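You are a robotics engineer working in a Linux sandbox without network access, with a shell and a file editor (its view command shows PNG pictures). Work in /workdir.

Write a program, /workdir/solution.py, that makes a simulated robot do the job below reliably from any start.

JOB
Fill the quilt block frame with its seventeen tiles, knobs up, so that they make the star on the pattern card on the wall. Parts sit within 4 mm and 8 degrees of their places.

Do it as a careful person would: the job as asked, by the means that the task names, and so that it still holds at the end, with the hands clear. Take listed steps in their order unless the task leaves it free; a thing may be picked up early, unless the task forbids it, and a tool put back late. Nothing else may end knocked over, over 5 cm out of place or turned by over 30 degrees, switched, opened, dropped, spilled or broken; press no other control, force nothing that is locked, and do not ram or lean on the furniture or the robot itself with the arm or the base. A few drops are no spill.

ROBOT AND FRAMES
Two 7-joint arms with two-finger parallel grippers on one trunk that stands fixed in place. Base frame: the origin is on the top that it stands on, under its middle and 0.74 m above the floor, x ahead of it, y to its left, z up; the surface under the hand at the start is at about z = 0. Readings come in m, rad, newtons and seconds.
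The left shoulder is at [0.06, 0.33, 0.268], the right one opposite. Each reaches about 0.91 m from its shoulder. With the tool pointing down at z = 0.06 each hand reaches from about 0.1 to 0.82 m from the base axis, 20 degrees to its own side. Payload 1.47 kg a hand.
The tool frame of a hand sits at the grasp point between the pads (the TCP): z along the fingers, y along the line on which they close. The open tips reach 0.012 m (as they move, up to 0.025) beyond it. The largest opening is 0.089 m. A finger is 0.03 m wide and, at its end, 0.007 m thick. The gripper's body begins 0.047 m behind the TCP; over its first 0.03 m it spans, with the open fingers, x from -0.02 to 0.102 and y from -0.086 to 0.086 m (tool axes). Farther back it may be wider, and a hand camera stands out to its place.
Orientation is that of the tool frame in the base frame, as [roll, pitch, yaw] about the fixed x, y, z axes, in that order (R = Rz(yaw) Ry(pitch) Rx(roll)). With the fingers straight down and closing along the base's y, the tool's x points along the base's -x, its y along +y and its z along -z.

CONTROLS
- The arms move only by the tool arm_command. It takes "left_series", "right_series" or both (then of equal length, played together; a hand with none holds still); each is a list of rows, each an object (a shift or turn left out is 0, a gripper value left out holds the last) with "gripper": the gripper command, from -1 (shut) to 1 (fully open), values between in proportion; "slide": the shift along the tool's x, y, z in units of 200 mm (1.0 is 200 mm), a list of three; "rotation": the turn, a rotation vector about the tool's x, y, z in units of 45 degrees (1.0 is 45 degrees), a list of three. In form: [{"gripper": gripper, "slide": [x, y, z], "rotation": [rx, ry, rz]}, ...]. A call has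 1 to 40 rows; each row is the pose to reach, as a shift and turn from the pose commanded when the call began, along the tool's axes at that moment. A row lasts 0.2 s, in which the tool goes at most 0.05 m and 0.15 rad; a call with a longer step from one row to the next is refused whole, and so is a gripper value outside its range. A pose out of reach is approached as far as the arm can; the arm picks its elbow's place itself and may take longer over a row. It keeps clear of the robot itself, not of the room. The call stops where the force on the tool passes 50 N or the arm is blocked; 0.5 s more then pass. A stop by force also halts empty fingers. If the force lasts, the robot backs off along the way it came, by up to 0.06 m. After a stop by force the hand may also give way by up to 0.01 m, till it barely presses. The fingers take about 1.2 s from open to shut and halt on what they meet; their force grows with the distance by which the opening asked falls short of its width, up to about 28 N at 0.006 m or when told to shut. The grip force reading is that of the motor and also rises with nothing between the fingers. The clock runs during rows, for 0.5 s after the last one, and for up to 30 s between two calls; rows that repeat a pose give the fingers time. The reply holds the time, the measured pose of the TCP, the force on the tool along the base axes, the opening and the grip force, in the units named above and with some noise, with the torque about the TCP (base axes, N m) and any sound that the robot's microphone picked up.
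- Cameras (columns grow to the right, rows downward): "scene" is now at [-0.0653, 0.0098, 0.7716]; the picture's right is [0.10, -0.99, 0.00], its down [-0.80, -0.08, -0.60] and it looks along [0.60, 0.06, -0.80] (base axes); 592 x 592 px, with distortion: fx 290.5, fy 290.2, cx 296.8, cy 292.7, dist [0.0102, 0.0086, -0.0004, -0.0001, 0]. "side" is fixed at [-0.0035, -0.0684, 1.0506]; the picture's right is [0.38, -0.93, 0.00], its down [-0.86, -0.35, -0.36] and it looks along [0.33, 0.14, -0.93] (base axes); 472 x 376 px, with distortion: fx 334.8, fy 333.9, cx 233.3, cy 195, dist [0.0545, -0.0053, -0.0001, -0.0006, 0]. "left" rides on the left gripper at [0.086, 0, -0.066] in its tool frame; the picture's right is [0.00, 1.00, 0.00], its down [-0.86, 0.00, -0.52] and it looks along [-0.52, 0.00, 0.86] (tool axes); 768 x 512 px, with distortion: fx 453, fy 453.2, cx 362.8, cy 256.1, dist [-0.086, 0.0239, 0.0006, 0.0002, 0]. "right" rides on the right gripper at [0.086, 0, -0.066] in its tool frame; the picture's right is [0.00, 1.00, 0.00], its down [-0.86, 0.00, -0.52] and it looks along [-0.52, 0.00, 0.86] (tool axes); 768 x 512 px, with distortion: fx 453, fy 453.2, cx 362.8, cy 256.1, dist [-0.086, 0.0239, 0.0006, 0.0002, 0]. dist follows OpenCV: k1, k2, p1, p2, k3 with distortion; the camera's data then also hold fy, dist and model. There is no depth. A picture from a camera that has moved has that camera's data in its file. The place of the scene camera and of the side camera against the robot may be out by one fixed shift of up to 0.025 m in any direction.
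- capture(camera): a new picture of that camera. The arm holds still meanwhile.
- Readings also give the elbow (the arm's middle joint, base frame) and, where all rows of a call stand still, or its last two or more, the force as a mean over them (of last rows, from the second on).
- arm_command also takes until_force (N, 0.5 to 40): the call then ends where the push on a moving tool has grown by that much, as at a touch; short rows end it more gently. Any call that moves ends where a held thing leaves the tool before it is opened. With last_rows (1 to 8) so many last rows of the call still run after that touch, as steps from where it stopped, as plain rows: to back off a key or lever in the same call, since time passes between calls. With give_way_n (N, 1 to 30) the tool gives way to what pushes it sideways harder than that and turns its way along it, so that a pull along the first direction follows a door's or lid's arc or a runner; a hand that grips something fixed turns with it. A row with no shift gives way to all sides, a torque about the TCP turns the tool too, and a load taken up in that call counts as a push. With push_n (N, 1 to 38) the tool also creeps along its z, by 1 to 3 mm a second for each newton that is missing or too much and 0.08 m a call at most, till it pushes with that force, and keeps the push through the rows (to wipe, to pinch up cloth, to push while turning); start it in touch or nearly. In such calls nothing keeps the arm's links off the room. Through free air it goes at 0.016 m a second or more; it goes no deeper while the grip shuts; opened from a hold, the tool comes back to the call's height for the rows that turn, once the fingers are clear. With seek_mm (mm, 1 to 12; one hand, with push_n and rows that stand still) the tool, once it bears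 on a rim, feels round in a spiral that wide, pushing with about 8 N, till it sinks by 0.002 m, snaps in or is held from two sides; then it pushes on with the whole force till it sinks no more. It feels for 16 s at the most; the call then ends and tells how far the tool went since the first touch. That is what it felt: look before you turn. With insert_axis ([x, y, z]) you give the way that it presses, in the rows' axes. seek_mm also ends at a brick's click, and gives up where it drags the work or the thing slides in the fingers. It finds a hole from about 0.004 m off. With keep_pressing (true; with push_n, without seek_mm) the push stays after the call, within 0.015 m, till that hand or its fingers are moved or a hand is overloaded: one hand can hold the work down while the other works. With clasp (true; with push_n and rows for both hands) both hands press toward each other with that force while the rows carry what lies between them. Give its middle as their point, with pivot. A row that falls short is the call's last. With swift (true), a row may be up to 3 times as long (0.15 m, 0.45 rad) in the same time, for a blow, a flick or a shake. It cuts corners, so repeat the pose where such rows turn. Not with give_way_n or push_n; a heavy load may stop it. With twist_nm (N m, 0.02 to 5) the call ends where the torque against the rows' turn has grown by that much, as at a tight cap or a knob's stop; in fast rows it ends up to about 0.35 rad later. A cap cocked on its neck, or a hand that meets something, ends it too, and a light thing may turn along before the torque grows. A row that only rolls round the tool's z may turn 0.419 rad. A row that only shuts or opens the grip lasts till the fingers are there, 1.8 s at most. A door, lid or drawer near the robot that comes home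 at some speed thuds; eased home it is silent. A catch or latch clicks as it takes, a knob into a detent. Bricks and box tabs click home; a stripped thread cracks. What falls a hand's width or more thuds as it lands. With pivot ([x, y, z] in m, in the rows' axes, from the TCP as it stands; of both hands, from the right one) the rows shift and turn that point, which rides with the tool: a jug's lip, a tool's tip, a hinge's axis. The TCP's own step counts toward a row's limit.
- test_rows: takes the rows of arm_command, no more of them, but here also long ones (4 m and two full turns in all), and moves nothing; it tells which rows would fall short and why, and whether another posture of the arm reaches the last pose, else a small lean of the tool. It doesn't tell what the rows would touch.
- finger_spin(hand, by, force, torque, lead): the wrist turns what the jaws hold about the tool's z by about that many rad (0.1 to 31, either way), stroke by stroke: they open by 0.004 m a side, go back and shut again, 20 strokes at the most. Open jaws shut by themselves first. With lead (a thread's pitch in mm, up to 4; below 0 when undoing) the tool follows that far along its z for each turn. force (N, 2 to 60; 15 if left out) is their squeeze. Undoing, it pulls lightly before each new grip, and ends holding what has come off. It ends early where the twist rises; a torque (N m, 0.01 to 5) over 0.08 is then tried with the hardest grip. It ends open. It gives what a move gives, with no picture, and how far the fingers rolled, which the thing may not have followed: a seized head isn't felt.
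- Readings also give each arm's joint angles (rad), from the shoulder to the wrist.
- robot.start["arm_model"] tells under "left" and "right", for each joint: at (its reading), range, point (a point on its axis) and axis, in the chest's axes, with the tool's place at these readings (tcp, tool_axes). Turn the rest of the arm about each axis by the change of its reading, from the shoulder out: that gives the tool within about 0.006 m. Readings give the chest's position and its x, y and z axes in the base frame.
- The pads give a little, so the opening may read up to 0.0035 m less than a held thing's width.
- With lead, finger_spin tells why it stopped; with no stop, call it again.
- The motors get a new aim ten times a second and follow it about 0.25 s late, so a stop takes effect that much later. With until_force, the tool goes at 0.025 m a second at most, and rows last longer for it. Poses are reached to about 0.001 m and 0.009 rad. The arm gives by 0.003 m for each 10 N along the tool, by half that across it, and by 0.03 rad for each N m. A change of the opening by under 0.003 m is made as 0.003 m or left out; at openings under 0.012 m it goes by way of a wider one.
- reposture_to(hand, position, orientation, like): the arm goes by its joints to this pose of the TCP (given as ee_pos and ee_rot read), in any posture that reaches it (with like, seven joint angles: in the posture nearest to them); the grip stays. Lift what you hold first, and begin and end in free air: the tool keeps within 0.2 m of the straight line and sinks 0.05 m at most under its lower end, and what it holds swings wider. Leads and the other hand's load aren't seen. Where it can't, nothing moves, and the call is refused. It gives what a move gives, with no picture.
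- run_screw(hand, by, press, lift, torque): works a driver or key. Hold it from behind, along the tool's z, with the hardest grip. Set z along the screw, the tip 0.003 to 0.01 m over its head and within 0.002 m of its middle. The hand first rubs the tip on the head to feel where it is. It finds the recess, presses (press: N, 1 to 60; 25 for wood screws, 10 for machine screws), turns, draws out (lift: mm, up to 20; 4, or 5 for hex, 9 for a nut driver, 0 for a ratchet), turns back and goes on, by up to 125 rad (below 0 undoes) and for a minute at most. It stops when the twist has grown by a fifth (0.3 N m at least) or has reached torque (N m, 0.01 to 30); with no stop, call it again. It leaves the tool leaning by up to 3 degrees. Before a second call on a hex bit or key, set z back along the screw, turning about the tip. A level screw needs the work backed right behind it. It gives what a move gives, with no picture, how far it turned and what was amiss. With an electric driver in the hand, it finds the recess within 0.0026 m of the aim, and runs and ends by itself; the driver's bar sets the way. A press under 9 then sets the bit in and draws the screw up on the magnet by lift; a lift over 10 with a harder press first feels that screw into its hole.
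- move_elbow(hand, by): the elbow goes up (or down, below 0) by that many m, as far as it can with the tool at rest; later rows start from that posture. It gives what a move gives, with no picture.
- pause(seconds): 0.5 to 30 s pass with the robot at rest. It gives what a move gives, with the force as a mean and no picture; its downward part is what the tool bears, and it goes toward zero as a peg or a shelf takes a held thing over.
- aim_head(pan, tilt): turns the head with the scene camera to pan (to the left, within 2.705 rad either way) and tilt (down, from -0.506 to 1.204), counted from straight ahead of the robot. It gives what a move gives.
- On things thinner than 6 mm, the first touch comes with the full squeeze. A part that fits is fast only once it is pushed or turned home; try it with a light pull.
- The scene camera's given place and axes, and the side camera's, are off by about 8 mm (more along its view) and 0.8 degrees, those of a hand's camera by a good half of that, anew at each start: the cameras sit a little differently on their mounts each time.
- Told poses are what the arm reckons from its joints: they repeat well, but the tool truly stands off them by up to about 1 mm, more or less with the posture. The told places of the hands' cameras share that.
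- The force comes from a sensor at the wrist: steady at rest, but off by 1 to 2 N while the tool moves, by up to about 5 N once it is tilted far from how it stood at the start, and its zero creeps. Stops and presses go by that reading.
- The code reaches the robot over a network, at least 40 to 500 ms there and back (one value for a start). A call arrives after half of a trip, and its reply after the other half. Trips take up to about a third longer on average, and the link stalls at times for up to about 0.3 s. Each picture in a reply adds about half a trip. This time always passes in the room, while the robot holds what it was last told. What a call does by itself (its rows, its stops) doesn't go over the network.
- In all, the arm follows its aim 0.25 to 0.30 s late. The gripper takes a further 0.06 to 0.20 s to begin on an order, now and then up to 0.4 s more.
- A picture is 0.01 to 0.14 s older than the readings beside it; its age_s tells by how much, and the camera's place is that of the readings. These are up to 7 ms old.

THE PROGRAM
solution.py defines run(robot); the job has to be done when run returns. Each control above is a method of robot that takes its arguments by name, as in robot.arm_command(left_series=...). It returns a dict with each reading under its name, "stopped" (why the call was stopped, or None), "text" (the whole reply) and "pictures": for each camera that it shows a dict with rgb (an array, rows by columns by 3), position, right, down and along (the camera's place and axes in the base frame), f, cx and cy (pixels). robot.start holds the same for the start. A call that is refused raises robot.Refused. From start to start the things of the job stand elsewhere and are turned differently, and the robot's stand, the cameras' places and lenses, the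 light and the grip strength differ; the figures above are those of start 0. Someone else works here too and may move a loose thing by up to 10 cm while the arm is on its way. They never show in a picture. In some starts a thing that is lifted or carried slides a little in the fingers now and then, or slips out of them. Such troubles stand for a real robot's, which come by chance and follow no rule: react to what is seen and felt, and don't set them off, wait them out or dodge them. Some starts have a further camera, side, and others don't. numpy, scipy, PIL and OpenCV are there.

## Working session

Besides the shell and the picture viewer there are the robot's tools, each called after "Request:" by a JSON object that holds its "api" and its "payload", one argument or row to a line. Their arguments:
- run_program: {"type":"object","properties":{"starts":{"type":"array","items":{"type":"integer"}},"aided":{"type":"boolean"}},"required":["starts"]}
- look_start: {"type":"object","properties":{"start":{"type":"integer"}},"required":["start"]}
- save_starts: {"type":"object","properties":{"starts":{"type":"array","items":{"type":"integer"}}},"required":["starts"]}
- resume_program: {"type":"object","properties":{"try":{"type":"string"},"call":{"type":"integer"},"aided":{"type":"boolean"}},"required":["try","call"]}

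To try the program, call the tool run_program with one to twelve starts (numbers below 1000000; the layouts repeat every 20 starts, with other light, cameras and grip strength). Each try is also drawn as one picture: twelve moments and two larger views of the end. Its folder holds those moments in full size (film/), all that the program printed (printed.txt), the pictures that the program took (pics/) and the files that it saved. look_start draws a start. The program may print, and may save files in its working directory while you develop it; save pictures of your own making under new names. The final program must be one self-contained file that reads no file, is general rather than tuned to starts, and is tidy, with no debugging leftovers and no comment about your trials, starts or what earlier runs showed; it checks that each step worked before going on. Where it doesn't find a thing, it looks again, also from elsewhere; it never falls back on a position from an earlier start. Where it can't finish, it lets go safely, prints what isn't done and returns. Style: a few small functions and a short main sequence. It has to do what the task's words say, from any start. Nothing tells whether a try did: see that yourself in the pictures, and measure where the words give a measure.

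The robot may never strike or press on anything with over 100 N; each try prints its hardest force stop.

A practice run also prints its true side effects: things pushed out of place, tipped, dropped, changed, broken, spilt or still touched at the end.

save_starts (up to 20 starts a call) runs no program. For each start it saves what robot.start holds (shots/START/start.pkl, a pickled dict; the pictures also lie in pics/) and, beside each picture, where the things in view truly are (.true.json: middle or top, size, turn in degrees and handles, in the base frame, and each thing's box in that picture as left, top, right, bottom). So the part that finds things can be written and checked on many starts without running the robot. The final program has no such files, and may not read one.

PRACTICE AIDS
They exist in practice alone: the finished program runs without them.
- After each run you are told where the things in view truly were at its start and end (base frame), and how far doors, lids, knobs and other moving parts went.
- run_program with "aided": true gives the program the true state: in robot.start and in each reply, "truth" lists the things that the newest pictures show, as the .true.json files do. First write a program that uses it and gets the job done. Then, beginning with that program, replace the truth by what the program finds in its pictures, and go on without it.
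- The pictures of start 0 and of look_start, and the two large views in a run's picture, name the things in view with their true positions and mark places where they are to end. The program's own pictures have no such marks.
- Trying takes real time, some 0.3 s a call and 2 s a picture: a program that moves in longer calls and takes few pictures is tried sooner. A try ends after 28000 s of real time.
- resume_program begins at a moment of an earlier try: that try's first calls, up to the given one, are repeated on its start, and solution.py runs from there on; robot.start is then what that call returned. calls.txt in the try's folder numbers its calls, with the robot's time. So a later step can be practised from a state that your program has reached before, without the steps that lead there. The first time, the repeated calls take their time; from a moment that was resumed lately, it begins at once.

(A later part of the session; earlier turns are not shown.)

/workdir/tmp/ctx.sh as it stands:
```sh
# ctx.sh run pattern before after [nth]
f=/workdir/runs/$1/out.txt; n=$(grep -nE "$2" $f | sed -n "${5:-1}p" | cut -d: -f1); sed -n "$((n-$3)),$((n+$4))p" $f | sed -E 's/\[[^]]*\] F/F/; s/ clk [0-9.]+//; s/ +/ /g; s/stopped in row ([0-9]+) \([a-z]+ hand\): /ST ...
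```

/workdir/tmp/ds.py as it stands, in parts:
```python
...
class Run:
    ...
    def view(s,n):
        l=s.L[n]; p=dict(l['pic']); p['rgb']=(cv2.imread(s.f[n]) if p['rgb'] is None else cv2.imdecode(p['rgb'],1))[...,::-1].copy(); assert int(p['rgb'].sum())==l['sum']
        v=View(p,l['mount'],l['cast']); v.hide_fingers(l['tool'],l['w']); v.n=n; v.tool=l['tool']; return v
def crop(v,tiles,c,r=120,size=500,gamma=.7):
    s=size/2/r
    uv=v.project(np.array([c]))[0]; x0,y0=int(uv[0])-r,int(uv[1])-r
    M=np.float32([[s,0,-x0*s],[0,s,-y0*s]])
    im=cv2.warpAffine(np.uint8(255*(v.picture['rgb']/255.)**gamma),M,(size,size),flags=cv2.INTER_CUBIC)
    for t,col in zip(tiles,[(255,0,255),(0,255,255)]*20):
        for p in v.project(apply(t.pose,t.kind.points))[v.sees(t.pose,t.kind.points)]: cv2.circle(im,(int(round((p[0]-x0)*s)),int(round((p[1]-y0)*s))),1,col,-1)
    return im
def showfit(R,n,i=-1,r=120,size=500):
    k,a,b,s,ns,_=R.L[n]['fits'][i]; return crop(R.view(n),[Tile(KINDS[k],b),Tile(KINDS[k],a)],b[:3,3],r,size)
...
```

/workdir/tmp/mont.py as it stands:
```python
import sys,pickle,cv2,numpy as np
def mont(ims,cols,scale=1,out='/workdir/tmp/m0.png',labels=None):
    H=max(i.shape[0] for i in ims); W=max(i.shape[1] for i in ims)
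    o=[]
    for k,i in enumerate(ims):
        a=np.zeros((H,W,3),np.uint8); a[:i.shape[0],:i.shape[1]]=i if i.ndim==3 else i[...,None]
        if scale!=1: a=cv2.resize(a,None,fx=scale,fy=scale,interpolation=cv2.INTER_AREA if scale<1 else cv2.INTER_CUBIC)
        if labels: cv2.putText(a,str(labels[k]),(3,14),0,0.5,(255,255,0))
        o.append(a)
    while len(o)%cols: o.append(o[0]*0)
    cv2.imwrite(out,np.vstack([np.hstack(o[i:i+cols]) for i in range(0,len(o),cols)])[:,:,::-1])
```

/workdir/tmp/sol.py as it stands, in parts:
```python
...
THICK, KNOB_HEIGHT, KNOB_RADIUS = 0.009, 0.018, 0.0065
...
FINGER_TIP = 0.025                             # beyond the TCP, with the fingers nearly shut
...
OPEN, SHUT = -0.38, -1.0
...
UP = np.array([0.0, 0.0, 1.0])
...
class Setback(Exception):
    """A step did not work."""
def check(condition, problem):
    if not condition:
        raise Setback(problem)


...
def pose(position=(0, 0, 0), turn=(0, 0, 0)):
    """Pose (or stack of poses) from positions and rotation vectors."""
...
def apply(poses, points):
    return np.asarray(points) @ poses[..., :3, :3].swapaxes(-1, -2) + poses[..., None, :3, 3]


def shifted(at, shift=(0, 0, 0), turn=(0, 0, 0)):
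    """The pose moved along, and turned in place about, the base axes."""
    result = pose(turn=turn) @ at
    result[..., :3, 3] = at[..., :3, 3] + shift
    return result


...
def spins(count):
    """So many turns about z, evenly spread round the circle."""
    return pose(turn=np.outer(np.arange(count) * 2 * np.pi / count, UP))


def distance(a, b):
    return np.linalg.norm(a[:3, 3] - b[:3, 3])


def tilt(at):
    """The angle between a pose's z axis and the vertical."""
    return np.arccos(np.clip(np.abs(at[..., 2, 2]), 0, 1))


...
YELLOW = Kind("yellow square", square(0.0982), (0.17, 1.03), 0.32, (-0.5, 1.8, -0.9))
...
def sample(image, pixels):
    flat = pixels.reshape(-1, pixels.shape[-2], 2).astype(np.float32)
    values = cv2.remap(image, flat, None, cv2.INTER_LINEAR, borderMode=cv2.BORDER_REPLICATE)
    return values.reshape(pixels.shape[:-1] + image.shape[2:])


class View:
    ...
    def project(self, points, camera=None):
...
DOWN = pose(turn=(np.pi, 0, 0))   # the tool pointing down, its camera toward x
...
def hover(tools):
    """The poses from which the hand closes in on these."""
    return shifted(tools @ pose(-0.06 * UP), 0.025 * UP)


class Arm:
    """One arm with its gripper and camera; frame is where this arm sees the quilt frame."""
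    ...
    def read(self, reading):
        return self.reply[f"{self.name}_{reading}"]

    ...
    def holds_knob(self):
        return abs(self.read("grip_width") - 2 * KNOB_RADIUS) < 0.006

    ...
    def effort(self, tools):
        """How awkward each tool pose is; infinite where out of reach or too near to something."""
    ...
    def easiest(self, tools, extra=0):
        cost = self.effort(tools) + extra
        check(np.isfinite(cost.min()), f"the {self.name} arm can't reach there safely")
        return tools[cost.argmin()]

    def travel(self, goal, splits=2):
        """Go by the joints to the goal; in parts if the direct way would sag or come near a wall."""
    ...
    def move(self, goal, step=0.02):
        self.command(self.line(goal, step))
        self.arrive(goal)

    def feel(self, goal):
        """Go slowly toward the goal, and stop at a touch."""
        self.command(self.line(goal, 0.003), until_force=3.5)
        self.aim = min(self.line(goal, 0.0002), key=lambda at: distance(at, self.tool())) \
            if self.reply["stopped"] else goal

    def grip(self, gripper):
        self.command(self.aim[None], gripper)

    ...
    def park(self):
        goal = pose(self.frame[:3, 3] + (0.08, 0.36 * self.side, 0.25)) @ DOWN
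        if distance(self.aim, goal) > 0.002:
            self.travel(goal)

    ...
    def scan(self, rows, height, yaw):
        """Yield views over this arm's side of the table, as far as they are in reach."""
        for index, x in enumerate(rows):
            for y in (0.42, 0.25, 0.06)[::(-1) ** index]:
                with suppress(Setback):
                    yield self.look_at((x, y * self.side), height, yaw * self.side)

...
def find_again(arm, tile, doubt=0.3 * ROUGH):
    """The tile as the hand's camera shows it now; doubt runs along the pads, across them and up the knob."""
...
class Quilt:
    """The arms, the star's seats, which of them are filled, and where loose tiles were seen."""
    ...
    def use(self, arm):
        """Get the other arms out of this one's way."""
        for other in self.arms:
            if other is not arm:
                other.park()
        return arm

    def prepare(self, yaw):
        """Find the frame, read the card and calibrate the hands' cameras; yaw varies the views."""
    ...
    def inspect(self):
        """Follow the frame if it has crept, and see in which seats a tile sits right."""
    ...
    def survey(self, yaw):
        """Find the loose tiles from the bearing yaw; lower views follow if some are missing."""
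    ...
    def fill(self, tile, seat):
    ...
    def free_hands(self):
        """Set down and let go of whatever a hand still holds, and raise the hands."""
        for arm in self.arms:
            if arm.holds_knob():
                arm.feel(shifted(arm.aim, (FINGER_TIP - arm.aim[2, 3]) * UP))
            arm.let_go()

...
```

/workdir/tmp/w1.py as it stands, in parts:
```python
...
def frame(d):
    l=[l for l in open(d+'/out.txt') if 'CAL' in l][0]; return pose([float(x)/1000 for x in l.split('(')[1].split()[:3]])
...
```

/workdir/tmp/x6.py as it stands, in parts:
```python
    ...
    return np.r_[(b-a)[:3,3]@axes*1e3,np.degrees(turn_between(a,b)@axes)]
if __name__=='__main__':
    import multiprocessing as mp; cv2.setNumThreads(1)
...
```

View /workdir/tmp/m0.png

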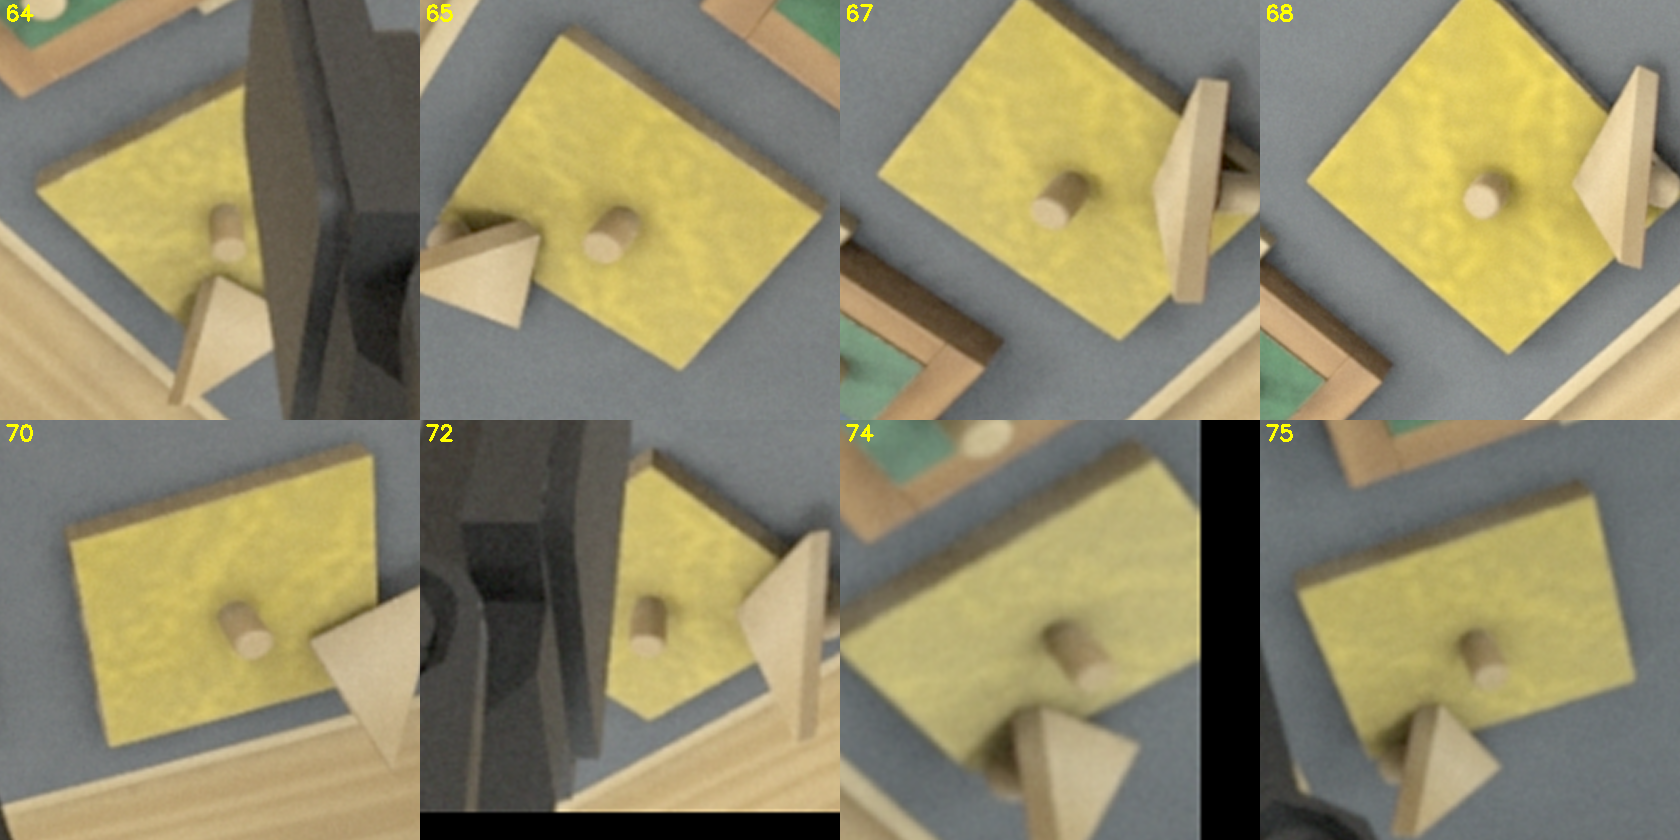

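```bash
cd /workdir && cp -r src src_013 && cat > src/y_stage.py <<'E'


# ---- staging of overturned tiles (practice only)
def run(robot):
    q = Quilt(robot); q.prepare(0); q.survey(0)
    rng = np.random.default_rng(int(robot.start["pictures"]["scene"]["rgb"].sum()))
    for seat in [q.seats[i] for i in (0, 1, 5)]:
        with suppress(Setback):
            q.fill(min((t for t in q.loose if t.kind is seat.kind), key=lambda t: distance(t.pose, q.arms[0].frame)), seat)
        q.free_hands()
    spots = {1: [(0.0, 0.03), (0.08, 0.33), (-0.06, 0.2), (0.19, 0.12), (-0.05, 0.4), (0.1, 0.19)],
             -1: [(-0.02, -0.06), (0.08, -0.18), (-0.06, -0.3), (0.2, -0.25), (0.08, -0.38), (0.05, -0.28), (-0.07, -0.17)]}
    for tile in sorted(q.loose, key=lambda t: distance(t.pose, q.arms[0].frame)):
        arm = max(q.arms, key=lambda arm: arm.side * (tile.pose - arm.frame)[1, 3])
        if tile.kind is YELLOW or not spots[arm.side]: continue
        try:
            q.use(arm)
            grips = pose(KNOB_HEIGHT * UP) @ spins(24) @ DOWN @ pose(turn=(0, -0.5, 0)) @ pose((0.0126 - FINGER_TIP) * UP)
            goal = arm.easiest(tile.pose @ grips, arm.effort(hover(tile.pose @ grips))); grip = np.linalg.inv(tile.pose) @ goal
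            arm.travel(hover(goal)); tile = find_again(arm, tile); goal = tile.pose @ grip
            arm.move(goal @ pose(-0.025 * UP)); arm.feel(goal); arm.grip(SHUT); check(arm.holds_knob(), "missed")
            arm.move(shifted(arm.aim, 0.08 * UP))
            spot = arm.frame[:2, 3] + spots[arm.side].pop(0) + rng.normal(size=2) * 0.015
            tools = np.concatenate([pose((*spot, 0.125)) @ spins(24) @ DOWN @ pose(turn=(0, p, 0)) for p in (0.9, 1.1, 1.25, 1.4)])
            arm.travel(arm.easiest(tools, -12 * tilt(tools) + arm.effort(shifted(tools, -0.03 * UP))))
            arm.feel(shifted(arm.aim, -0.03 * UP)); arm.grip(OPEN); arm.move(shifted(arm.aim, 0.08 * UP))
        except (Setback, robot.Refused) as e:
            print(e); q.free_hands()
    q.inspect()
    for rows, height in (((0.18, -0.08), 0.25), ((0.25, 0.08, -0.1), 0.14)):
        Setback("PASS")
        [view for arm in q.arms for view in q.use(arm).scan(rows, height, 2.4)]
    for arm in q.arms: arm.park()
E
cat tmp/sol.py src/y_stage.py src/z_dev.py > solution.py; python3 -c "
import sys; sys.dont_write_bytecode=True
from solution import *
print(apply(DOWN@pose(turn=(0,1.2,0)),[(0.086,0,-0.066)]))"; cd tmp; for s in 60 65 66; do sh ctx.sh 013_start$s "SETBACK.*reach there" 6 2;  done; sh ctx.sh 013_start60 "won't go" 24 1
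```

```text
[[-3.03518128e-02  1.27450184e-17  1.04070973e-01]]
 455 refine cream 1 (184.7 435.0 15.4 y170.1 t20.9) -> (185.0 434.4 15.1 y170.7 t21.3) 1.00
 456 cmd3 l (174.6 446.6 66.4 y45.7 t21.0) F [-0.5, 0.0, 0.3] w 0.0272 
 457 cmd9 l (177.4 438.4 42.3 y45.8 t20.9) F [-0.5, 0.2, 0.4] w 0.0272 
 458 cmd1 l (177.3 438.5 42.3 y45.8 t20.9) F [-0.6, 0.3, 0.3] w 0.0127 
 460 cmd7 l (176.8 438.7 104.9 y45.8 t20.9) F [-0.5, 0.3, 0.0] w 0.0127 
 460 
SETBACK the left arm can't reach there safely
 462 post l (351.3 320.4 102.7 y0.0 t18.1) F [-0.8, 0.3, 0.3] w 0.0127 
 467 cmd27 l (352.1 320.4 47.7 y0.1 t18.1) F [-0.9, 0.4, 1.0] w 0.0127 STOP21 the force 
 383 refine blue 1 (203.6 -269.5 19.0 y-154.2 t2.3) -> (203.8 -269.1 18.8 y-153.6 t1.3) 1.00
 384 cmd3 r (216.0 -266.1 71.0 y10.9 t21.7) F [0.1, -0.6, 1.2] w 0.0276 
 386 cmd9 r (207.4 -267.7 47.3 y10.9 t21.7) F [0.1, -0.5, 0.8] w 0.0276 
 388 cmd1 r (207.5 -267.7 47.4 y10.9 t21.7) F [-0.1, 0.0, 1.1] w 0.0127 
 390 cmd6 r (207.2 -268.1 99.7 y10.8 t21.7) F [0.0, -0.3, 0.3] w 0.0127 
 390 
SETBACK the right arm can't reach there safely
 392 post r (312.9 -178.5 100.2 y30.1 t18.5) F [0.0, -0.7, 0.8] w 0.0127 
 392 cmd1 l (421.9 359.9 275.0 y0.2 t0.1) F [0.7, -1.0, 0.0] w 0.028 
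 263 refine cream 1 (215.4 337.1 21.1 y132.9 t2.3) -> (215.8 336.9 20.2 y133.2 t1.5) 0.90
 263 cmd3 l (228.3 339.3 72.0 y13.5 t21.7) F [0.1, -0.8, -0.1] w 0.0276 
 265 cmd9 l (219.5 337.7 49.5 y13.5 t21.6) F [0.3, -0.8, 0.0] w 0.0276 
 267 cmd1 l (219.5 337.7 49.5 y13.5 t21.6) F [0.1, -1.1, -0.2] w 0.0128 
 269 cmd6 l (219.5 337.8 100.2 y13.5 t21.6) F [0.3, -1.0, -0.6] w 0.0128 
 269 
SETBACK the left arm can't reach there safely
 271 post l (340.6 360.3 102.7 y-0.1 t18.2) F [0.1, -0.8, -0.3] w 0.0128 
 275 cmd27 l (339.6 360.3 49.5 y-0.1 t18.3) F [0.0, -1.0, -0.2] w 0.0128 STOP20 the force 
 353 cmd4 l (363.4 353.4 69.7 y13.4 t0.4) F [-0.4, 0.3, 0.3] w 0.0275 
 354 cmd9 l (364.5 353.3 45.0 y13.4 t0.5) F [-0.6, 0.4, 0.1] w 0.0275 
 356 cmd1 l (364.4 353.3 45.0 y13.4 t0.4) F [-0.9, 0.3, 0.2] w 0.0127 
 358 cmd6 l (363.8 353.1 97.7 y13.4 t0.5) F [-0.5, 0.7, 0.1] w 0.0127 
 360 post l (261.9 -1.0 96.9 y-60.0 t0.1) F [-0.4, 0.9, -0.1] w 0.0127 
 361 look 77
 361 refine cream 1 (261.9 -1.0 69.9 y-180.0 t0.1) -> (261.7 -0.6 69.2 y179.9 t0.1) 0.97
 361 HELD (-0.0 -0.0 27.0 y120.0 t0.0) -> (-0.5 -0.1 27.7 y120.2 t0.0)
 361 cmd1 l (262.3 -0.5 97.6 y-59.9 t0.1) F [-0.2, 0.3, 0.0] w 0.0127 
 365 cmd17 l (262.6 -1.1 59.2 y-59.9 t0.3) F [-0.6, 0.3, -0.2] w 0.0127 STOP16 the force 
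 367 cmd4 l (262.0 -0.5 98.1 y-59.8 t0.2) F [-0.5, 0.4, -0.1] w 0.0127 
 368 look 78
 368 refine cream 1 (261.9 -0.4 71.1 y-179.8 t0.2) -> (261.7 -0.2 70.1 y175.7 t3.2) 1.00
 368 HELD (-0.0 -0.0 27.0 y120.0 t0.0) -> (-0.4 0.1 28.0 y124.4 t3.3)
 369 cmd1 l (263.2 -2.2 98.8 y-55.6 t3.3) F [-0.7, 0.1, 0.3] w 0.0127 
 374 cmd17 l (263.7 -2.7 59.5 y-55.6 t3.2) F [-0.5, 0.6, 1.6] w 0.0127 STOP16 the force 
 375 cmd4 l (262.9 -1.7 98.0 y-55.7 t3.3) F [-0.6, 0.5, -0.1] w 0.0127 
 376 look 79
 376 refine cream 1 (262.1 -0.4 71.0 y-175.7 t3.3) -> (261.7 -0.0 71.4 y178.4 t2.7) 0.97
 376 HELD (-0.0 -0.0 27.0 y120.0 t0.0) -> (-0.5 0.2 26.6 y125.9 t0.6)
 377 cmd1 l (263.1 -0.7 96.5 y-54.2 t0.7) F [-0.8, 0.1, -0.1] w 0.0127 
 381 cmd17 l (262.5 -1.2 58.5 y-54.3 t0.7) F [-0.5, 0.5, 0.8] w 0.0127 STOP15 the force 
 382 cmd4 l (262.0 -1.1 96.8 y-54.3 t0.7) F [-0.9, 0.1, 0.0] w 0.0127 
 382 
SETBACK a cream triangle won't go into its seat
 385 post l (349.3 318.9 97.7 y0.2 t0.1) F [-0.5, 0.5, 0.1] w 0.0127 
```

Request:
{"api": "run_program", "payload": {
  "starts": [2,3,8,13],
  "aided": true
}}

```text
start 2: the program ran to its end; ended at 317 s after 218 calls; force stops 0; side effects: none; picture: runs/014_start2/film.png
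truly, at the start (base frame, m): large square tile middle [0.519, 0.262, 0.023], turned -175.0 degrees; small square tile middle [0.525, 0.033, 0.022], turned -90.0 degrees; large triangle tile middle [0.346, 0.265, 0.023], turned -45.0 degrees; blue triangle tile middle [0.474, 0.405, 0.023], turned -4.0 degrees; red triangle tile middle [0.554, 0.372, 0.013], turned -55.0 degrees; small square tile middle [0.385, -0.22, 0.023], turned -90.0 degrees; large triangle tile middle [0.209, 0.26, 0.023], turned 59.0 degrees; blue triangle tile middle [0.473, -0.223, 0.023], turned -90.0 degrees; red triangle tile middle [0.397, -0.132, 0.023], turned 90.0 degrees; small square tile middle [0.488, -0.322, 0.023], turned -143.0 degrees; large triangle tile middle [0.309, 0.4, 0.023], turned 135.0 degrees; blue triangle tile middle [0.311, -0.221, 0.023], turned -140.0 degrees; red triangle tile middle [0.381, -0.401, 0.023], turned 143.0 degrees; small square tile middle [0.216, -0.275, 0.023], turned -92.0 degrees; large triangle tile middle [0.187, 0.42, 0.023], turned 153.0 degrees; blue triangle tile middle [0.208, -0.17, 0.023], turned 99.0 degrees
truly, at the end (base frame, m): large square tile middle [0.519, 0.262, 0.023], turned -175.0 degrees; small square tile middle [0.416, 0.125, 0.031], turned -90.0 degrees; large triangle tile middle [0.34, 0.15, 0.031], turned 45.0 degrees; blue triangle tile middle [0.474, 0.405, 0.023], turned -4.0 degrees; red triangle tile middle [0.314, 0.063, 0.036], turned 11.0 degrees; small square tile middle [0.264, 0.126, 0.031], turned 0.0 degrees; large triangle tile middle [0.209, 0.26, 0.023], turned 59.0 degrees; blue triangle tile middle [0.473, -0.223, 0.023], turned -90.0 degrees; red triangle tile middle [0.397, -0.132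, 0.023], turned 90.0 degrees; small square tile middle [0.488, -0.322, 0.023], turned -143.0 degrees; large triangle tile middle [0.309, 0.4, 0.023], turned 135.0 degrees; blue triangle tile middle [0.311, -0.221, 0.023], turned -140.0 degrees; red triangle tile middle [0.381, -0.401, 0.023], turned 143.0 degrees; small square tile middle [0.216, -0.275, 0.023], turned -92.0 degrees; large triangle tile middle [0.187, 0.42, 0.023], turned 153.0 degrees; blue triangle tile middle [0.208, -0.17, 0.023], turned 99.0 degrees
the right arm can't reach there safely
the left arm can't reach there safely
the right arm can't reach there safely
the right arm can't reach there safely
the right arm can't reach there safely
the right arm can't reach there safely
the left arm can't reach there safely
the left arm can't reach there safely
the right arm can't reach there safely
the left arm can't reach there safely
the right arm can't reach there safely
the right arm can't reach there safely

start 3: the program ran to its end; ended at 348 s after 229 calls; force stops 0; side effects: none; picture: runs/014_start3/film.png
truly, at the start (base frame, m): large square tile middle [0.435, 0.21, 0.023], turned -90.0 degrees; small square tile middle [0.501, -0.051, 0.023], turned 66.0 degrees; large triangle tile middle [0.346, 0.215, 0.023], turned -45.0 degrees; blue triangle tile middle [0.549, 0.344, 0.013], turned -44.0 degrees; red triangle tile middle [0.446, 0.404, 0.023], turned 162.0 degrees; small square tile middle [0.219, -0.266, 0.023], turned 174.0 degrees; large triangle tile middle [0.225, 0.19, 0.023], turned 147.0 degrees; blue triangle tile middle [0.435, -0.247, 0.023], turned -178.0 degrees; red triangle tile middle [0.34, -0.177, 0.023], turned 119.0 degrees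; small square tile middle [0.215, -0.365, 0.023], turned 125.0 degrees; large triangle tile middle [0.351, 0.399, 0.023], turned 70.0 degrees; blue triangle tile middle [0.464, -0.438, 0.023], turned -48.0 degrees; red triangle tile middle [0.297, -0.283, 0.023], turned 180.0 degrees; small square tile middle [0.489, -0.348, 0.023], turned 178.0 degrees; large triangle tile middle [0.194, 0.372, 0.023], turned 91.0 degrees; blue triangle tile middle [0.231, -0.171, 0.023], turned 46.0 degrees
truly, at the end (base frame, m): large square tile middle [0.435, 0.21, 0.023], turned -90.0 degrees; small square tile middle [0.415, 0.076, 0.031], turned 90.0 degrees; large triangle tile middle [0.34, 0.1, 0.031], turned 45.0 degrees; blue triangle tile middle [0.296, 0.018, 0.031], turned -50.0 degrees; red triangle tile middle [0.446, 0.404, 0.023], turned 162.0 degrees; small square tile middle [0.264, 0.076, 0.031], turned -180.0 degrees; large triangle tile middle [0.225, 0.19, 0.023], turned 147.0 degrees; blue triangle tile middle [0.435, -0.247, 0.023], turned -178.0 degrees; red triangle tile middle [0.34, -0.177, 0.023], turned 119.0 degrees; small square tile middle [0.215, -0.365, 0.023], turned 125.0 degrees; large triangle tile middle [0.351, 0.399, 0.023], turned 70.0 degrees; blue triangle tile middle [0.327, -0.113, 0.039], turned 179.0 degrees; red triangle tile middle [0.297, -0.283, 0.023], turned 180.0 degrees; small square tile middle [0.489, -0.348, 0.023], turned 178.0 degrees; large triangle tile middle [0.194, 0.372, 0.023], turned 91.0 degrees; blue triangle tile middle [0.231, -0.171, 0.023], turned 46.0 degrees
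the right arm can't reach there safely
the right arm can't reach there safely
the left arm can't reach there safely
the right arm can't reach there safely
the right arm can't reach there safely
the right arm can't reach there safely
the left arm can't reach there safely
the right arm can't reach there safely
the left arm can't reach there safely
the left arm can't reach there safely
the right arm can't reach there safely

start 8: the program ran to its end; ended at 443 s after 246 calls; force stops 0; side effects: none; picture: runs/014_start8/film.png
truly, at the start (base frame, m): large square tile middle [0.435, 0.21, 0.023], turned -90.0 degrees; small square tile middle [0.51, -0.059, 0.023], turned -80.0 degrees; large triangle tile middle [0.346, 0.215, 0.023], turned -45.0 degrees; blue triangle tile middle [0.393, 0.447, 0.023], turned -128.0 degrees; red triangle tile middle [0.35, 0.372, 0.023], turned -173.0 degrees; small square tile middle [0.317, -0.182, 0.023], turned -171.0 degrees; large triangle tile middle [0.239, 0.189, 0.023], turned -111.0 degrees; blue triangle tile middle [0.473, -0.273, 0.023], turned -90.0 degrees; red triangle tile middle [0.501, -0.136, 0.023], turned 103.0 degrees; small square tile middle [0.22, -0.184, 0.023], turned 13.0 degrees; large triangle tile middle [0.269, 0.451, 0.023], turned 5.0 degrees; blue triangle tile middle [0.52, -0.348, 0.023], turned 11.0 degrees; red triangle tile middle [0.377, -0.315, 0.023], turned -96.0 degrees; small square tile middle [0.26, -0.35, 0.023], turned 92.0 degrees; large triangle tile middle [0.176, 0.329, 0.019], turned 89.0 degrees; blue triangle tile middle [0.206, -0.27, 0.023], turned 28.0 degrees
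truly, at the end (base frame, m): large square tile middle [0.435, 0.21, 0.023], turned -90.0 degrees; small square tile middle [0.415, 0.075, 0.031], turned -89.0 degrees; large triangle tile middle [0.34, 0.1, 0.031], turned 45.0 degrees; blue triangle tile middle [0.315, 0.234, 0.023], turned -49.0 degrees; red triangle tile middle [0.35, 0.371, 0.023], turned -173.0 degrees; small square tile middle [0.264, 0.076, 0.031], turned 180.0 degrees; large triangle tile middle [0.239, 0.189, 0.023], turned -111.0 degrees; blue triangle tile middle [0.317, -0.082, 0.031], turned -148.0 degrees; red triangle tile middle [0.501, -0.136, 0.023], turned 103.0 degrees; small square tile middle [0.22, -0.184, 0.023], turned 13.0 degrees; large triangle tile middle [0.269, 0.451, 0.023], turned 5.0 degrees; blue triangle tile middle [0.52, -0.348, 0.023], turned 11.0 degrees; red triangle tile middle [0.377, -0.315, 0.023], turned -96.0 degrees; small square tile middle [0.26, -0.35, 0.023], turned 92.0 degrees; large triangle tile middle [0.282, -0.016, 0.031], turned -84.0 degrees; blue triangle tile middle [0.206, -0.27, 0.023], turned 28.0 degrees
the right arm can't reach there safely
the right arm can't reach there safely
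the left arm can't reach there safely
the right arm can't reach there safely
the right arm can't reach there safely
the right arm can't reach there safely
it found no way there; nothing moved
the right arm can't reach there safely
the left arm can't reach there safely
the right arm can't reach there safely

start 13: the program ran to its end; ended at 352 s after 225 calls; force stops 0; side effects: none; picture: runs/014_start13/film.png
truly, at the start (base frame, m): large square tile middle [0.435, 0.21, 0.023], turned -90.0 degrees; small square tile middle [0.475, -0.19, 0.023], turned -90.0 degrees; large triangle tile middle [0.346, 0.215, 0.023], turned -45.0 degrees; blue triangle tile middle [0.384, 0.448, 0.023], turned -169.0 degrees; red triangle tile middle [0.55, 0.265, 0.0], turned -83.0 degrees; small square tile middle [0.228, -0.358, 0.023], turned -34.0 degrees; large triangle tile middle [0.224, 0.229, 0.023], turned 18.0 degrees; blue triangle tile middle [0.452, -0.262, 0.023], turned 30.0 degrees; red triangle tile middle [0.397, -0.182, 0.023], turned 90.0 degrees; small square tile middle [0.185, -0.173, 0.02], turned -27.0 degrees; large triangle tile middle [0.309, 0.35, 0.023], turned 135.0 degrees; blue triangle tile middle [0.316, -0.182, 0.023], turned -150.0 degrees; red triangle tile middle [0.297, -0.283, 0.023], turned 180.0 degrees; small square tile middle [0.415, -0.448, 0.023], turned -15.0 degrees; large triangle tile middle [0.177, 0.364, 0.019], turned 176.0 degrees; blue triangle tile middle [0.488, -0.359, 0.023], turned 42.0 degrees
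truly, at the end (base frame, m): large square tile middle [0.435, 0.21, 0.023], turned -90.0 degrees; small square tile middle [0.265, 0.076, 0.031], turned -90.0 degrees; large triangle tile middle [0.341, 0.099, 0.031], turned 46.0 degrees; blue triangle tile middle [0.37, 0.442, 0.028], turned -179.0 degrees; red triangle tile middle [0.55, 0.265, 0.0], turned -83.0 degrees; small square tile middle [0.228, -0.358, 0.023], turned -34.0 degrees; large triangle tile middle [0.224, 0.229, 0.023], turned 18.0 degrees; blue triangle tile middle [0.452, -0.262, 0.023], turned 30.0 degrees; red triangle tile middle [0.397, -0.182, 0.023], turned 90.0 degrees; small square tile middle [0.415, 0.076, 0.031], turned 0.0 degrees; large triangle tile middle [0.309, 0.35, 0.023], turned 135.0 degrees; blue triangle tile middle [0.316, -0.182, 0.023], turned -150.0 degrees; red triangle tile middle [0.297, -0.283, 0.023], turned 180.0 degrees; small square tile middle [0.415, -0.448, 0.023], turned -15.0 degrees; large triangle tile middle [0.342, -0.003, 0.031], turned -130.0 degrees; blue triangle tile middle [0.488, -0.359, 0.023], turned 42.0 degrees
the right arm can't reach there safely
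the right arm can't reach there safely
the left arm can't reach there safely
the right arm can't reach there safely
the right arm can't reach there safely
the left arm can't reach there safely
the left arm can't reach there safely
the right arm can't reach there safely
the right arm can't reach there safely
the right arm can't reach there safely
the right arm can't reach there safely
```

```bash
cd /workdir/tmp; grep -n "INSPECT" -B1 ../runs/013_start60/out.txt | sed -n 7,8p | cut -c1-300; cat > x9.py <<'E'
from ds import *
R=Run('013_start60')
ims=[showfit(R,n,-1,230,560) for n in (77,78,79)]
for n in (80,81,82): ims.append(crop(R.view(n),[],np.array([.27,0,.026]),150,560))
mont(ims,3,1)
E
python3 x9.py
```

```text
383- [g 0.5 0.2 y0.2 s1.00] [g -0.3 0.3 y0.0 s1.00] [g -0.1 -0.4 y-0.1 s1.00] [g 0.5 -0.6 y0.1 s1.00] [c 0.1 0.5 y-0.0 s1.00] [c -0.2 -0.1 y-0.1 s1.00] [c 1.2 -1.9 y-0.1 s0.00] [c 0.1 0.5 y-0.2 s0.00] [b -0.3 -0.1 y0.1 s0.00] [b 2.2 -3.0 y-0.2 s0.00] [b -0.7 1.1 y-0.8 s0.00] [b -0.8 -0.8 y-1.1 s0.00
384:INSPECT ggggcc-----------
```

View /workdir/tmp/m0.png

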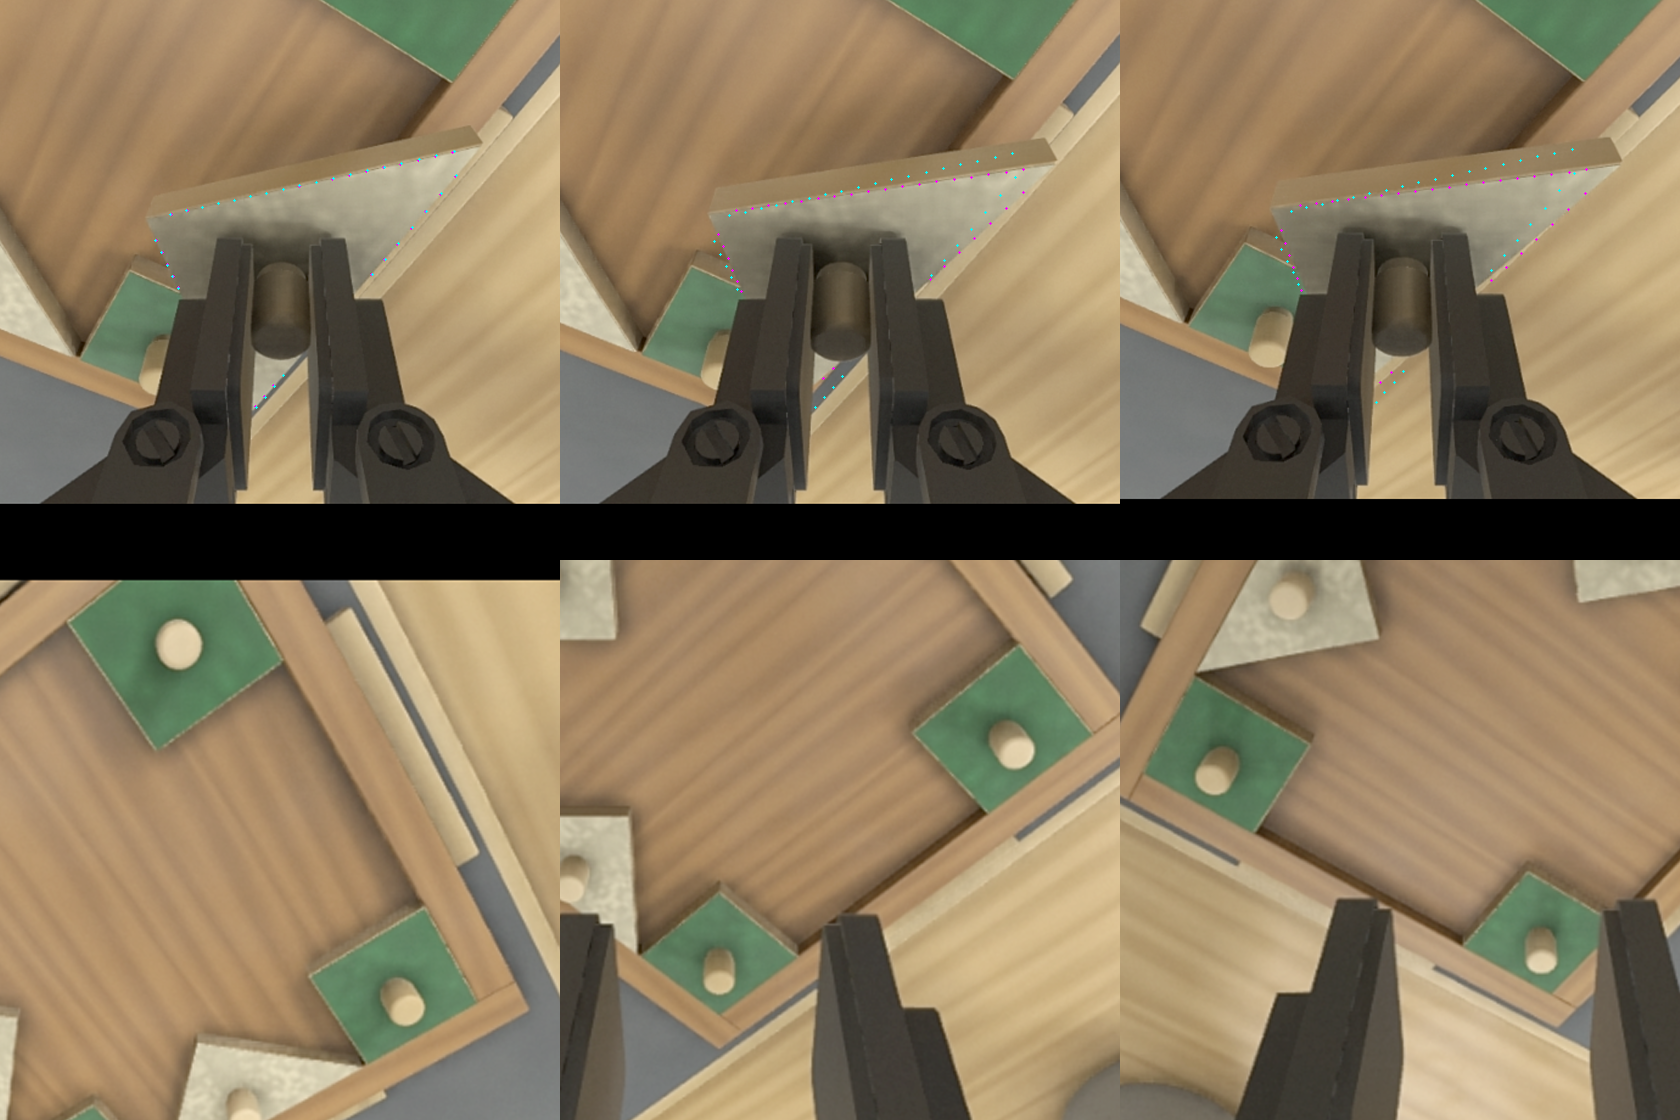

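```bash
cd /workdir/tmp; grep -hE "cmd1[0-9] " ../runs/014_*/out.txt | grep -E " t[5-9][0-9]" | cut -c1-140; cat > xa.py <<'E'
from ds import *
class Rb: start=pickle.load(open('../shots/2/start.pkl','rb'))
a=Arm(Rb,'right'); a.frame=pose((.34,0,.025))
for s in [(-0.02, -0.06), (0.08, -0.18), (-0.06, -0.3), (0.2, -0.25), (0.08, -0.38),(.15,0)]:
    print(s,[[int(np.isfinite(a.effort(pose((*(a.frame[:2,3]+s),z))@spins(24)@DOWN@pose(turn=(0,p,0)))).sum()) for p in (.9,1.1,1.25,1.4,1.55,1.7)] for z in (.1,.14)])
E
python3 xa.py
```

```text
 185     cmd11 l (329.4 40.8 94.7 y74.1 t80.2) [1.244, 0.864, -0.023, 1.583, -0.644, 1.963, 2.723] F [-0.2, -0.8, 0.7] w 0.0128 clk 201.3  
 206     cmd11 l (407.4 356.4 95.1 y119.2 t80.1) [0.431, 0.707, -0.035, 1.876, -0.656, 1.834, 2.786] F [-0.7, -0.8, 0.8] w 0.0128 clk 226.4 
 179     cmd11 l (324.4 105.0 94.4 y-164.4 t80.2) [0.286, 0.764, -0.002, 1.765, 0.583, 1.922, -2.815] F [-0.6, 4.8, 1.7] w 0.013 clk 190.2  
 181     cmd11 l (360.8 48.2 94.7 y-165.1 t80.3) [0.307, 0.909, 0.061, 1.503, 0.646, 1.976, -2.679] F [0.4, 0.3, -2.3] w 0.0129 clk 194.5  
 205     cmd11 r (316.1 -59.4 94.7 y-75.0 t80.1) [1.255, 0.803, -0.024, 1.695, -0.623, 1.923, 2.761] F [2.1, 0.8, -3.6] w 0.0129 clk 221.3  
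 195     cmd11 r (303.7 -65.8 95.2 y-75.0 t79.9) [1.241, 0.773, 0.012, 1.742, -0.618, 1.922, 2.798] F [-0.2, 0.4, -0.3] w 0.0128 clk 214.0  
 221     cmd11 l (348.8 21.1 95.0 y-179.4 t80.2) [0.442, 1.045, 0.075, 1.244, 0.546, 2.129, -2.669] F [-0.2, 0.6, 0.3] w 0.0128 clk 244.2  
 270     cmd11 l (277.9 199.9 95.2 y59.2 t71.6) [1.199, 0.265, 0.066, 2.524, -0.787, 1.508, 2.889] F [-0.4, 0.5, 0.5] w 0.0128 clk 304.9  
(-0.02, -0.06) [[18, 17, 16, 14, 12, 10], [18, 18, 18, 18, 14, 11]]
(0.08, -0.18) [[16, 16, 16, 13, 13, 9], [16, 16, 16, 18, 15, 9]]
(-0.06, -0.3) [[10, 10, 0, 0, 0, 0], [10, 12, 10, 2, 0, 0]]
(0.2, -0.25) [[16, 15, 12, 12, 10, 4], [18, 15, 13, 13, 12, 4]]
(0.08, -0.38) [[13, 10, 10, 6, 5, 4], [14, 10, 10, 9, 7, 4]]
(0.15, 0) [[14, 13, 12, 9, 9, 0], [16, 13, 12, 11, 9, 0]]
```

```bash
cd /workdir && sed -i 's/(0, -0.5, 0)) @ pose((0.0126/(0, -0.38, 0)) @ pose((0.0133/; s/for p in (0.9, 1.1, 1.25, 1.4)/for p in (1.1, 1.25, 1.4, 1.55)/; s/ + arm.effort(shifted(tools, -0.03 \* UP))//; s/arm.feel(shifted(arm.aim, -0.03 \* UP)); /arm.feel(shifted(arm.aim, -0.01 * UP)); /; s/-12 \* tilt/-20 * tilt/' src/y_stage.py && cat tmp/sol.py src/y_stage.py src/z_dev.py > solution.py; grep -n "0.38\|1.55\|easiest(tools" src/y_stage.py | cut -c1-170
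```

```text
12:             -1: [(-0.02, -0.06), (0.08, -0.18), (-0.06, -0.3), (0.2, -0.25), (0.08, -0.38), (0.05, -0.28), (-0.07, -0.17)]}
18:            grips = pose(KNOB_HEIGHT * UP) @ spins(24) @ DOWN @ pose(turn=(0, -0.38, 0)) @ pose((0.0133 - FINGER_TIP) * UP)
24:            tools = np.concatenate([pose((*spot, 0.125)) @ spins(24) @ DOWN @ pose(turn=(0, p, 0)) for p in (1.1, 1.25, 1.4, 1.55)])
25:            arm.travel(arm.easiest(tools, -20 * tilt(tools)))
```

Request:
{"api": "run_program", "payload": {
  "starts": [22,23,28],
  "aided": true
}}

```text
start 22: the program ran to its end; ended at 569 s after 333 calls; force stops 0; side effects: none; picture: runs/015_start22/film.png
truly, at the start (base frame, m): large square tile middle [0.519, 0.262, 0.023], turned -175.0 degrees; small square tile middle [0.525, 0.033, 0.022], turned -90.0 degrees; large triangle tile middle [0.346, 0.265, 0.023], turned -45.0 degrees; blue triangle tile middle [0.474, 0.405, 0.023], turned -4.0 degrees; red triangle tile middle [0.554, 0.372, 0.013], turned -55.0 degrees; small square tile middle [0.385, -0.22, 0.023], turned -90.0 degrees; large triangle tile middle [0.209, 0.26, 0.023], turned 59.0 degrees; blue triangle tile middle [0.473, -0.223, 0.023], turned -90.0 degrees; red triangle tile middle [0.397, -0.132, 0.023], turned 90.0 degrees; small square tile middle [0.488, -0.322, 0.023], turned -143.0 degrees; large triangle tile middle [0.309, 0.4, 0.023], turned 135.0 degrees; blue triangle tile middle [0.311, -0.221, 0.023], turned -140.0 degrees; red triangle tile middle [0.381, -0.401, 0.023], turned 143.0 degrees; small square tile middle [0.216, -0.275, 0.023], turned -92.0 degrees; large triangle tile middle [0.187, 0.42, 0.023], turned 153.0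 degrees; blue triangle tile middle [0.208, -0.17, 0.023], turned 99.0 degrees
truly, at the end (base frame, m): large square tile middle [0.519, 0.262, 0.023], turned -174.0 degrees; small square tile middle [0.416, 0.125, 0.031], turned -90.0 degrees; large triangle tile middle [0.34, 0.15, 0.031], turned 45.0 degrees; blue triangle tile middle [0.287, 0.199, 0.023], turned -96.0 degrees; red triangle tile middle [0.597, 0.153, -0.001], turned -160.0 degrees; small square tile middle [0.264, 0.125, 0.031], turned 0.0 degrees; large triangle tile middle [0.209, 0.26, 0.023], turned 59.0 degrees; blue triangle tile middle [0.482, -0.177, 0.008], turned -174.0 degrees; red triangle tile middle [0.349, -0.033, 0.035], turned 12.0 degrees; small square tile middle [0.362, -0.306, 0.027], turned 88.0 degrees; large triangle tile middle [0.395, 0.386, 0.023], turned -102.0 degrees; blue triangle tile middle [0.321, -0.33, 0.028], turned -44.0 degrees; red triangle tile middle [0.083, -0.061, -0.001], turned -88.0 degrees; small square tile middle [0.398, -0.354, 0.023], turned 153.0 degrees; large triangle tile middle [0.187, 0.42, 0.023], turned 153.0 degrees; blue triangle tile middle [0.402, -0.191, 0.023], turned -37.0 degrees
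it found no way there; nothing moved
missed
it found no way there; nothing moved

start 23: the program ran to its end; ended at 625 s after 322 calls; force stops 0; side effects: none; picture: runs/015_start23/film.png
truly, at the start (base frame, m): large square tile middle [0.435, 0.21, 0.023], turned -90.0 degrees; small square tile middle [0.501, -0.051, 0.023], turned 66.0 degrees; large triangle tile middle [0.346, 0.215, 0.023], turned -45.0 degrees; blue triangle tile middle [0.549, 0.344, 0.013], turned -44.0 degrees; red triangle tile middle [0.446, 0.404, 0.023], turned 162.0 degrees; small square tile middle [0.219, -0.266, 0.023], turned 174.0 degrees; large triangle tile middle [0.225, 0.19, 0.023], turned 147.0 degrees; blue triangle tile middle [0.435, -0.247, 0.023], turned -178.0 degrees; red triangle tile middle [0.34, -0.177, 0.023], turned 119.0 degrees; small square tile middle [0.215, -0.365, 0.023], turned 125.0 degrees; large triangle tile middle [0.351, 0.399, 0.023], turned 70.0 degrees; blue triangle tile middle [0.464, -0.438, 0.023], turned -48.0 degrees; red triangle tile middle [0.297, -0.283, 0.023], turned 180.0 degrees; small square tile middle [0.489, -0.348, 0.023], turned 178.0 degrees; large triangle tile middle [0.194, 0.372, 0.023], turned 91.0 degrees; blue triangle tile middle [0.231, -0.171, 0.023], turned 46.0 degrees
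truly, at the end (base frame, m): large square tile middle [0.435, 0.21, 0.023], turned -90.0 degrees; small square tile middle [0.415, 0.075, 0.031], turned 90.0 degrees; large triangle tile middle [0.34, 0.1, 0.031], turned 45.0 degrees; blue triangle tile middle [0.521, 0.151, 0.024], turned 179.0 degrees; red triangle tile middle [0.277, 0.418, 0.023], turned -124.0 degrees; small square tile middle [0.264, 0.076, 0.031], turned 180.0 degrees; large triangle tile middle [0.369, 0.017, 0.031], turned -43.0 degrees; blue triangle tile middle [0.271, -0.355, 0.023], turned 138.0 degrees; red triangle tile middle [0.287, 0.011, 0.016], turned -120.0 degrees; small square tile middle [0.215, -0.365, 0.023], turned 125.0 degrees; large triangle tile middle [0.351, 0.398, 0.023], turned 70.0 degrees; blue triangle tile middle [0.464, -0.438, 0.023], turned -48.0 degrees; red triangle tile middle [0.508, -0.257, 0.023], turned 64.0 degrees; small square tile middle [0.377, -0.457, 0.023], turned 60.0 degrees; large triangle tile middle [0.194, 0.372, 0.023], turned 92.0 degrees; blue triangle tile middle [0.433, -0.193, 0.023], turned -83.0 degrees
it found no way there; nothing moved
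it found no way there; nothing moved
it found no way there; nothing moved

start 28: the program ran to its end; ended at 616 s after 309 calls; force stops 0; side effects: none; picture: runs/015_start28/film.png
truly, at the start (base frame, m): large square tile middle [0.435, 0.21, 0.023], turned -90.0 degrees; small square tile middle [0.51, -0.059, 0.023], turned -80.0 degrees; large triangle tile middle [0.346, 0.215, 0.023], turned -45.0 degrees; blue triangle tile middle [0.393, 0.447, 0.023], turned -128.0 degrees; red triangle tile middle [0.35, 0.372, 0.023], turned -173.0 degrees; small square tile middle [0.317, -0.182, 0.023], turned -171.0 degrees; large triangle tile middle [0.239, 0.189, 0.023], turned -111.0 degrees; blue triangle tile middle [0.473, -0.273, 0.023], turned -90.0 degrees; red triangle tile middle [0.501, -0.136, 0.023], turned 103.0 degrees; small square tile middle [0.22, -0.184, 0.023], turned 13.0 degrees; large triangle tile middle [0.269, 0.451, 0.023], turned 5.0 degrees; blue triangle tile middle [0.52, -0.348, 0.023], turned 11.0 degrees; red triangle tile middle [0.377, -0.315, 0.023], turned -96.0 degrees; small square tile middle [0.26, -0.35, 0.023], turned 92.0 degrees; large triangle tile middle [0.176, 0.329, 0.019], turned 89.0 degrees; blue triangle tile middle [0.206, -0.27, 0.023], turned 28.0 degrees
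truly, at the end (base frame, m): large square tile middle [0.435, 0.21, 0.023], turned -90.0 degrees; small square tile middle [0.415, 0.076, 0.031], turned -90.0 degrees; large triangle tile middle [0.34, 0.1, 0.031], turned 45.0 degrees; blue triangle tile middle [0.393, 0.447, 0.023], turned -128.0 degrees; red triangle tile middle [0.426, 0.388, 0.023], turned -54.0 degrees; small square tile middle [0.264, 0.076, 0.031], turned -180.0 degrees; large triangle tile middle [0.283, 0.211, 0.03], turned 104.0 degrees; blue triangle tile middle [0.276, -0.251, 0.023], turned -22.0 degrees; red triangle tile middle [0.382, -0.193, 0.023], turned -100.0 degrees; small square tile middle [0.281, -0.045, 0.031], turned -147.0 degrees; large triangle tile middle [0.224, 0.135, 0.023], turned -155.0 degrees; blue triangle tile middle [0.235, -0.156, 0.023], turned 172.0 degrees; red triangle tile middle [0.552, -0.278, 0.018], turned -161.0 degrees; small square tile middle [0.316, -0.207, 0.023], turned -55.0 degrees; large triangle tile middle [0.176, 0.329, 0.019], turned 89.0 degrees; blue triangle tile middle [0.38, -0.437, 0.03], turned -128.0 degrees
the left arm can't reach there safely
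it found no way there; nothing moved
```

```bash
cd /workdir/tmp; cat > cases.py <<'E'
from ds import *
CASES=[('014_start2',2,(.314,.063)),('014_start3',3,(.327,-.113)),('014_start13',3,(.37,.442)),
('015_start22',2,(.597,.153)),('015_start22',3,(.482,-.177)),('015_start22',2,(.349,-.033)),('015_start22',0,(.362,-.306)),('015_start22',3,(.321,-.33)),('015_start22',2,(.083,-.061)),
('015_start23',3,(.521,.151)),('015_start23',2,(.287,.011)),('015_start28',1,(.283,.211)),('015_start28',2,(.552,-.278)),('015_start28',3,(.38,-.437)),('013_start70',2,(.46,.29))]
def passes(R):
    if '013_start70' in R.d: return range(67,79),range(79,97)
    L=open(R.d+'/out.txt').read().split('PASS'); import re
    return [[int(x) for x in re.findall(r' look (\d+)',p)] for p in L[1:]]
if __name__=='__main__':
    ims=[]
    for i,(r,k,c) in enumerate(CASES):
        R=Run(r); c=np.array([*c,.025]); V=[R.view(n) for n in passes(R)[0]]
        V=sorted([v for v in V if sample(cv2.erode(v.clear,np.ones((61,61))),v.project(c[None]))[0]>.9],key=lambda v:np.linalg.norm(v.camera[:3,3]-c))
        for v in (V*2)[:2]:
            im=crop(v,[],c,int(.06*453/np.linalg.norm(v.camera[:3,3]-c)),290); cv2.putText(im,f'{i} n{len(V)}',(5,20),0,.7,(255,255,0),2); ims.append(im)
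    mont(ims,6,1)
E
python3 cases.py; sed -n '360,430p' ../runs/013_start70/out.txt | grep -E "look" | awk '{printf "%s ",$3}'
```

```text
66 67 68 69 70 71 72 73 74 75 76 77 78 79 80 81 82 83 84 85 86 87 88 89 90 91 92 93 94 95 96 
```

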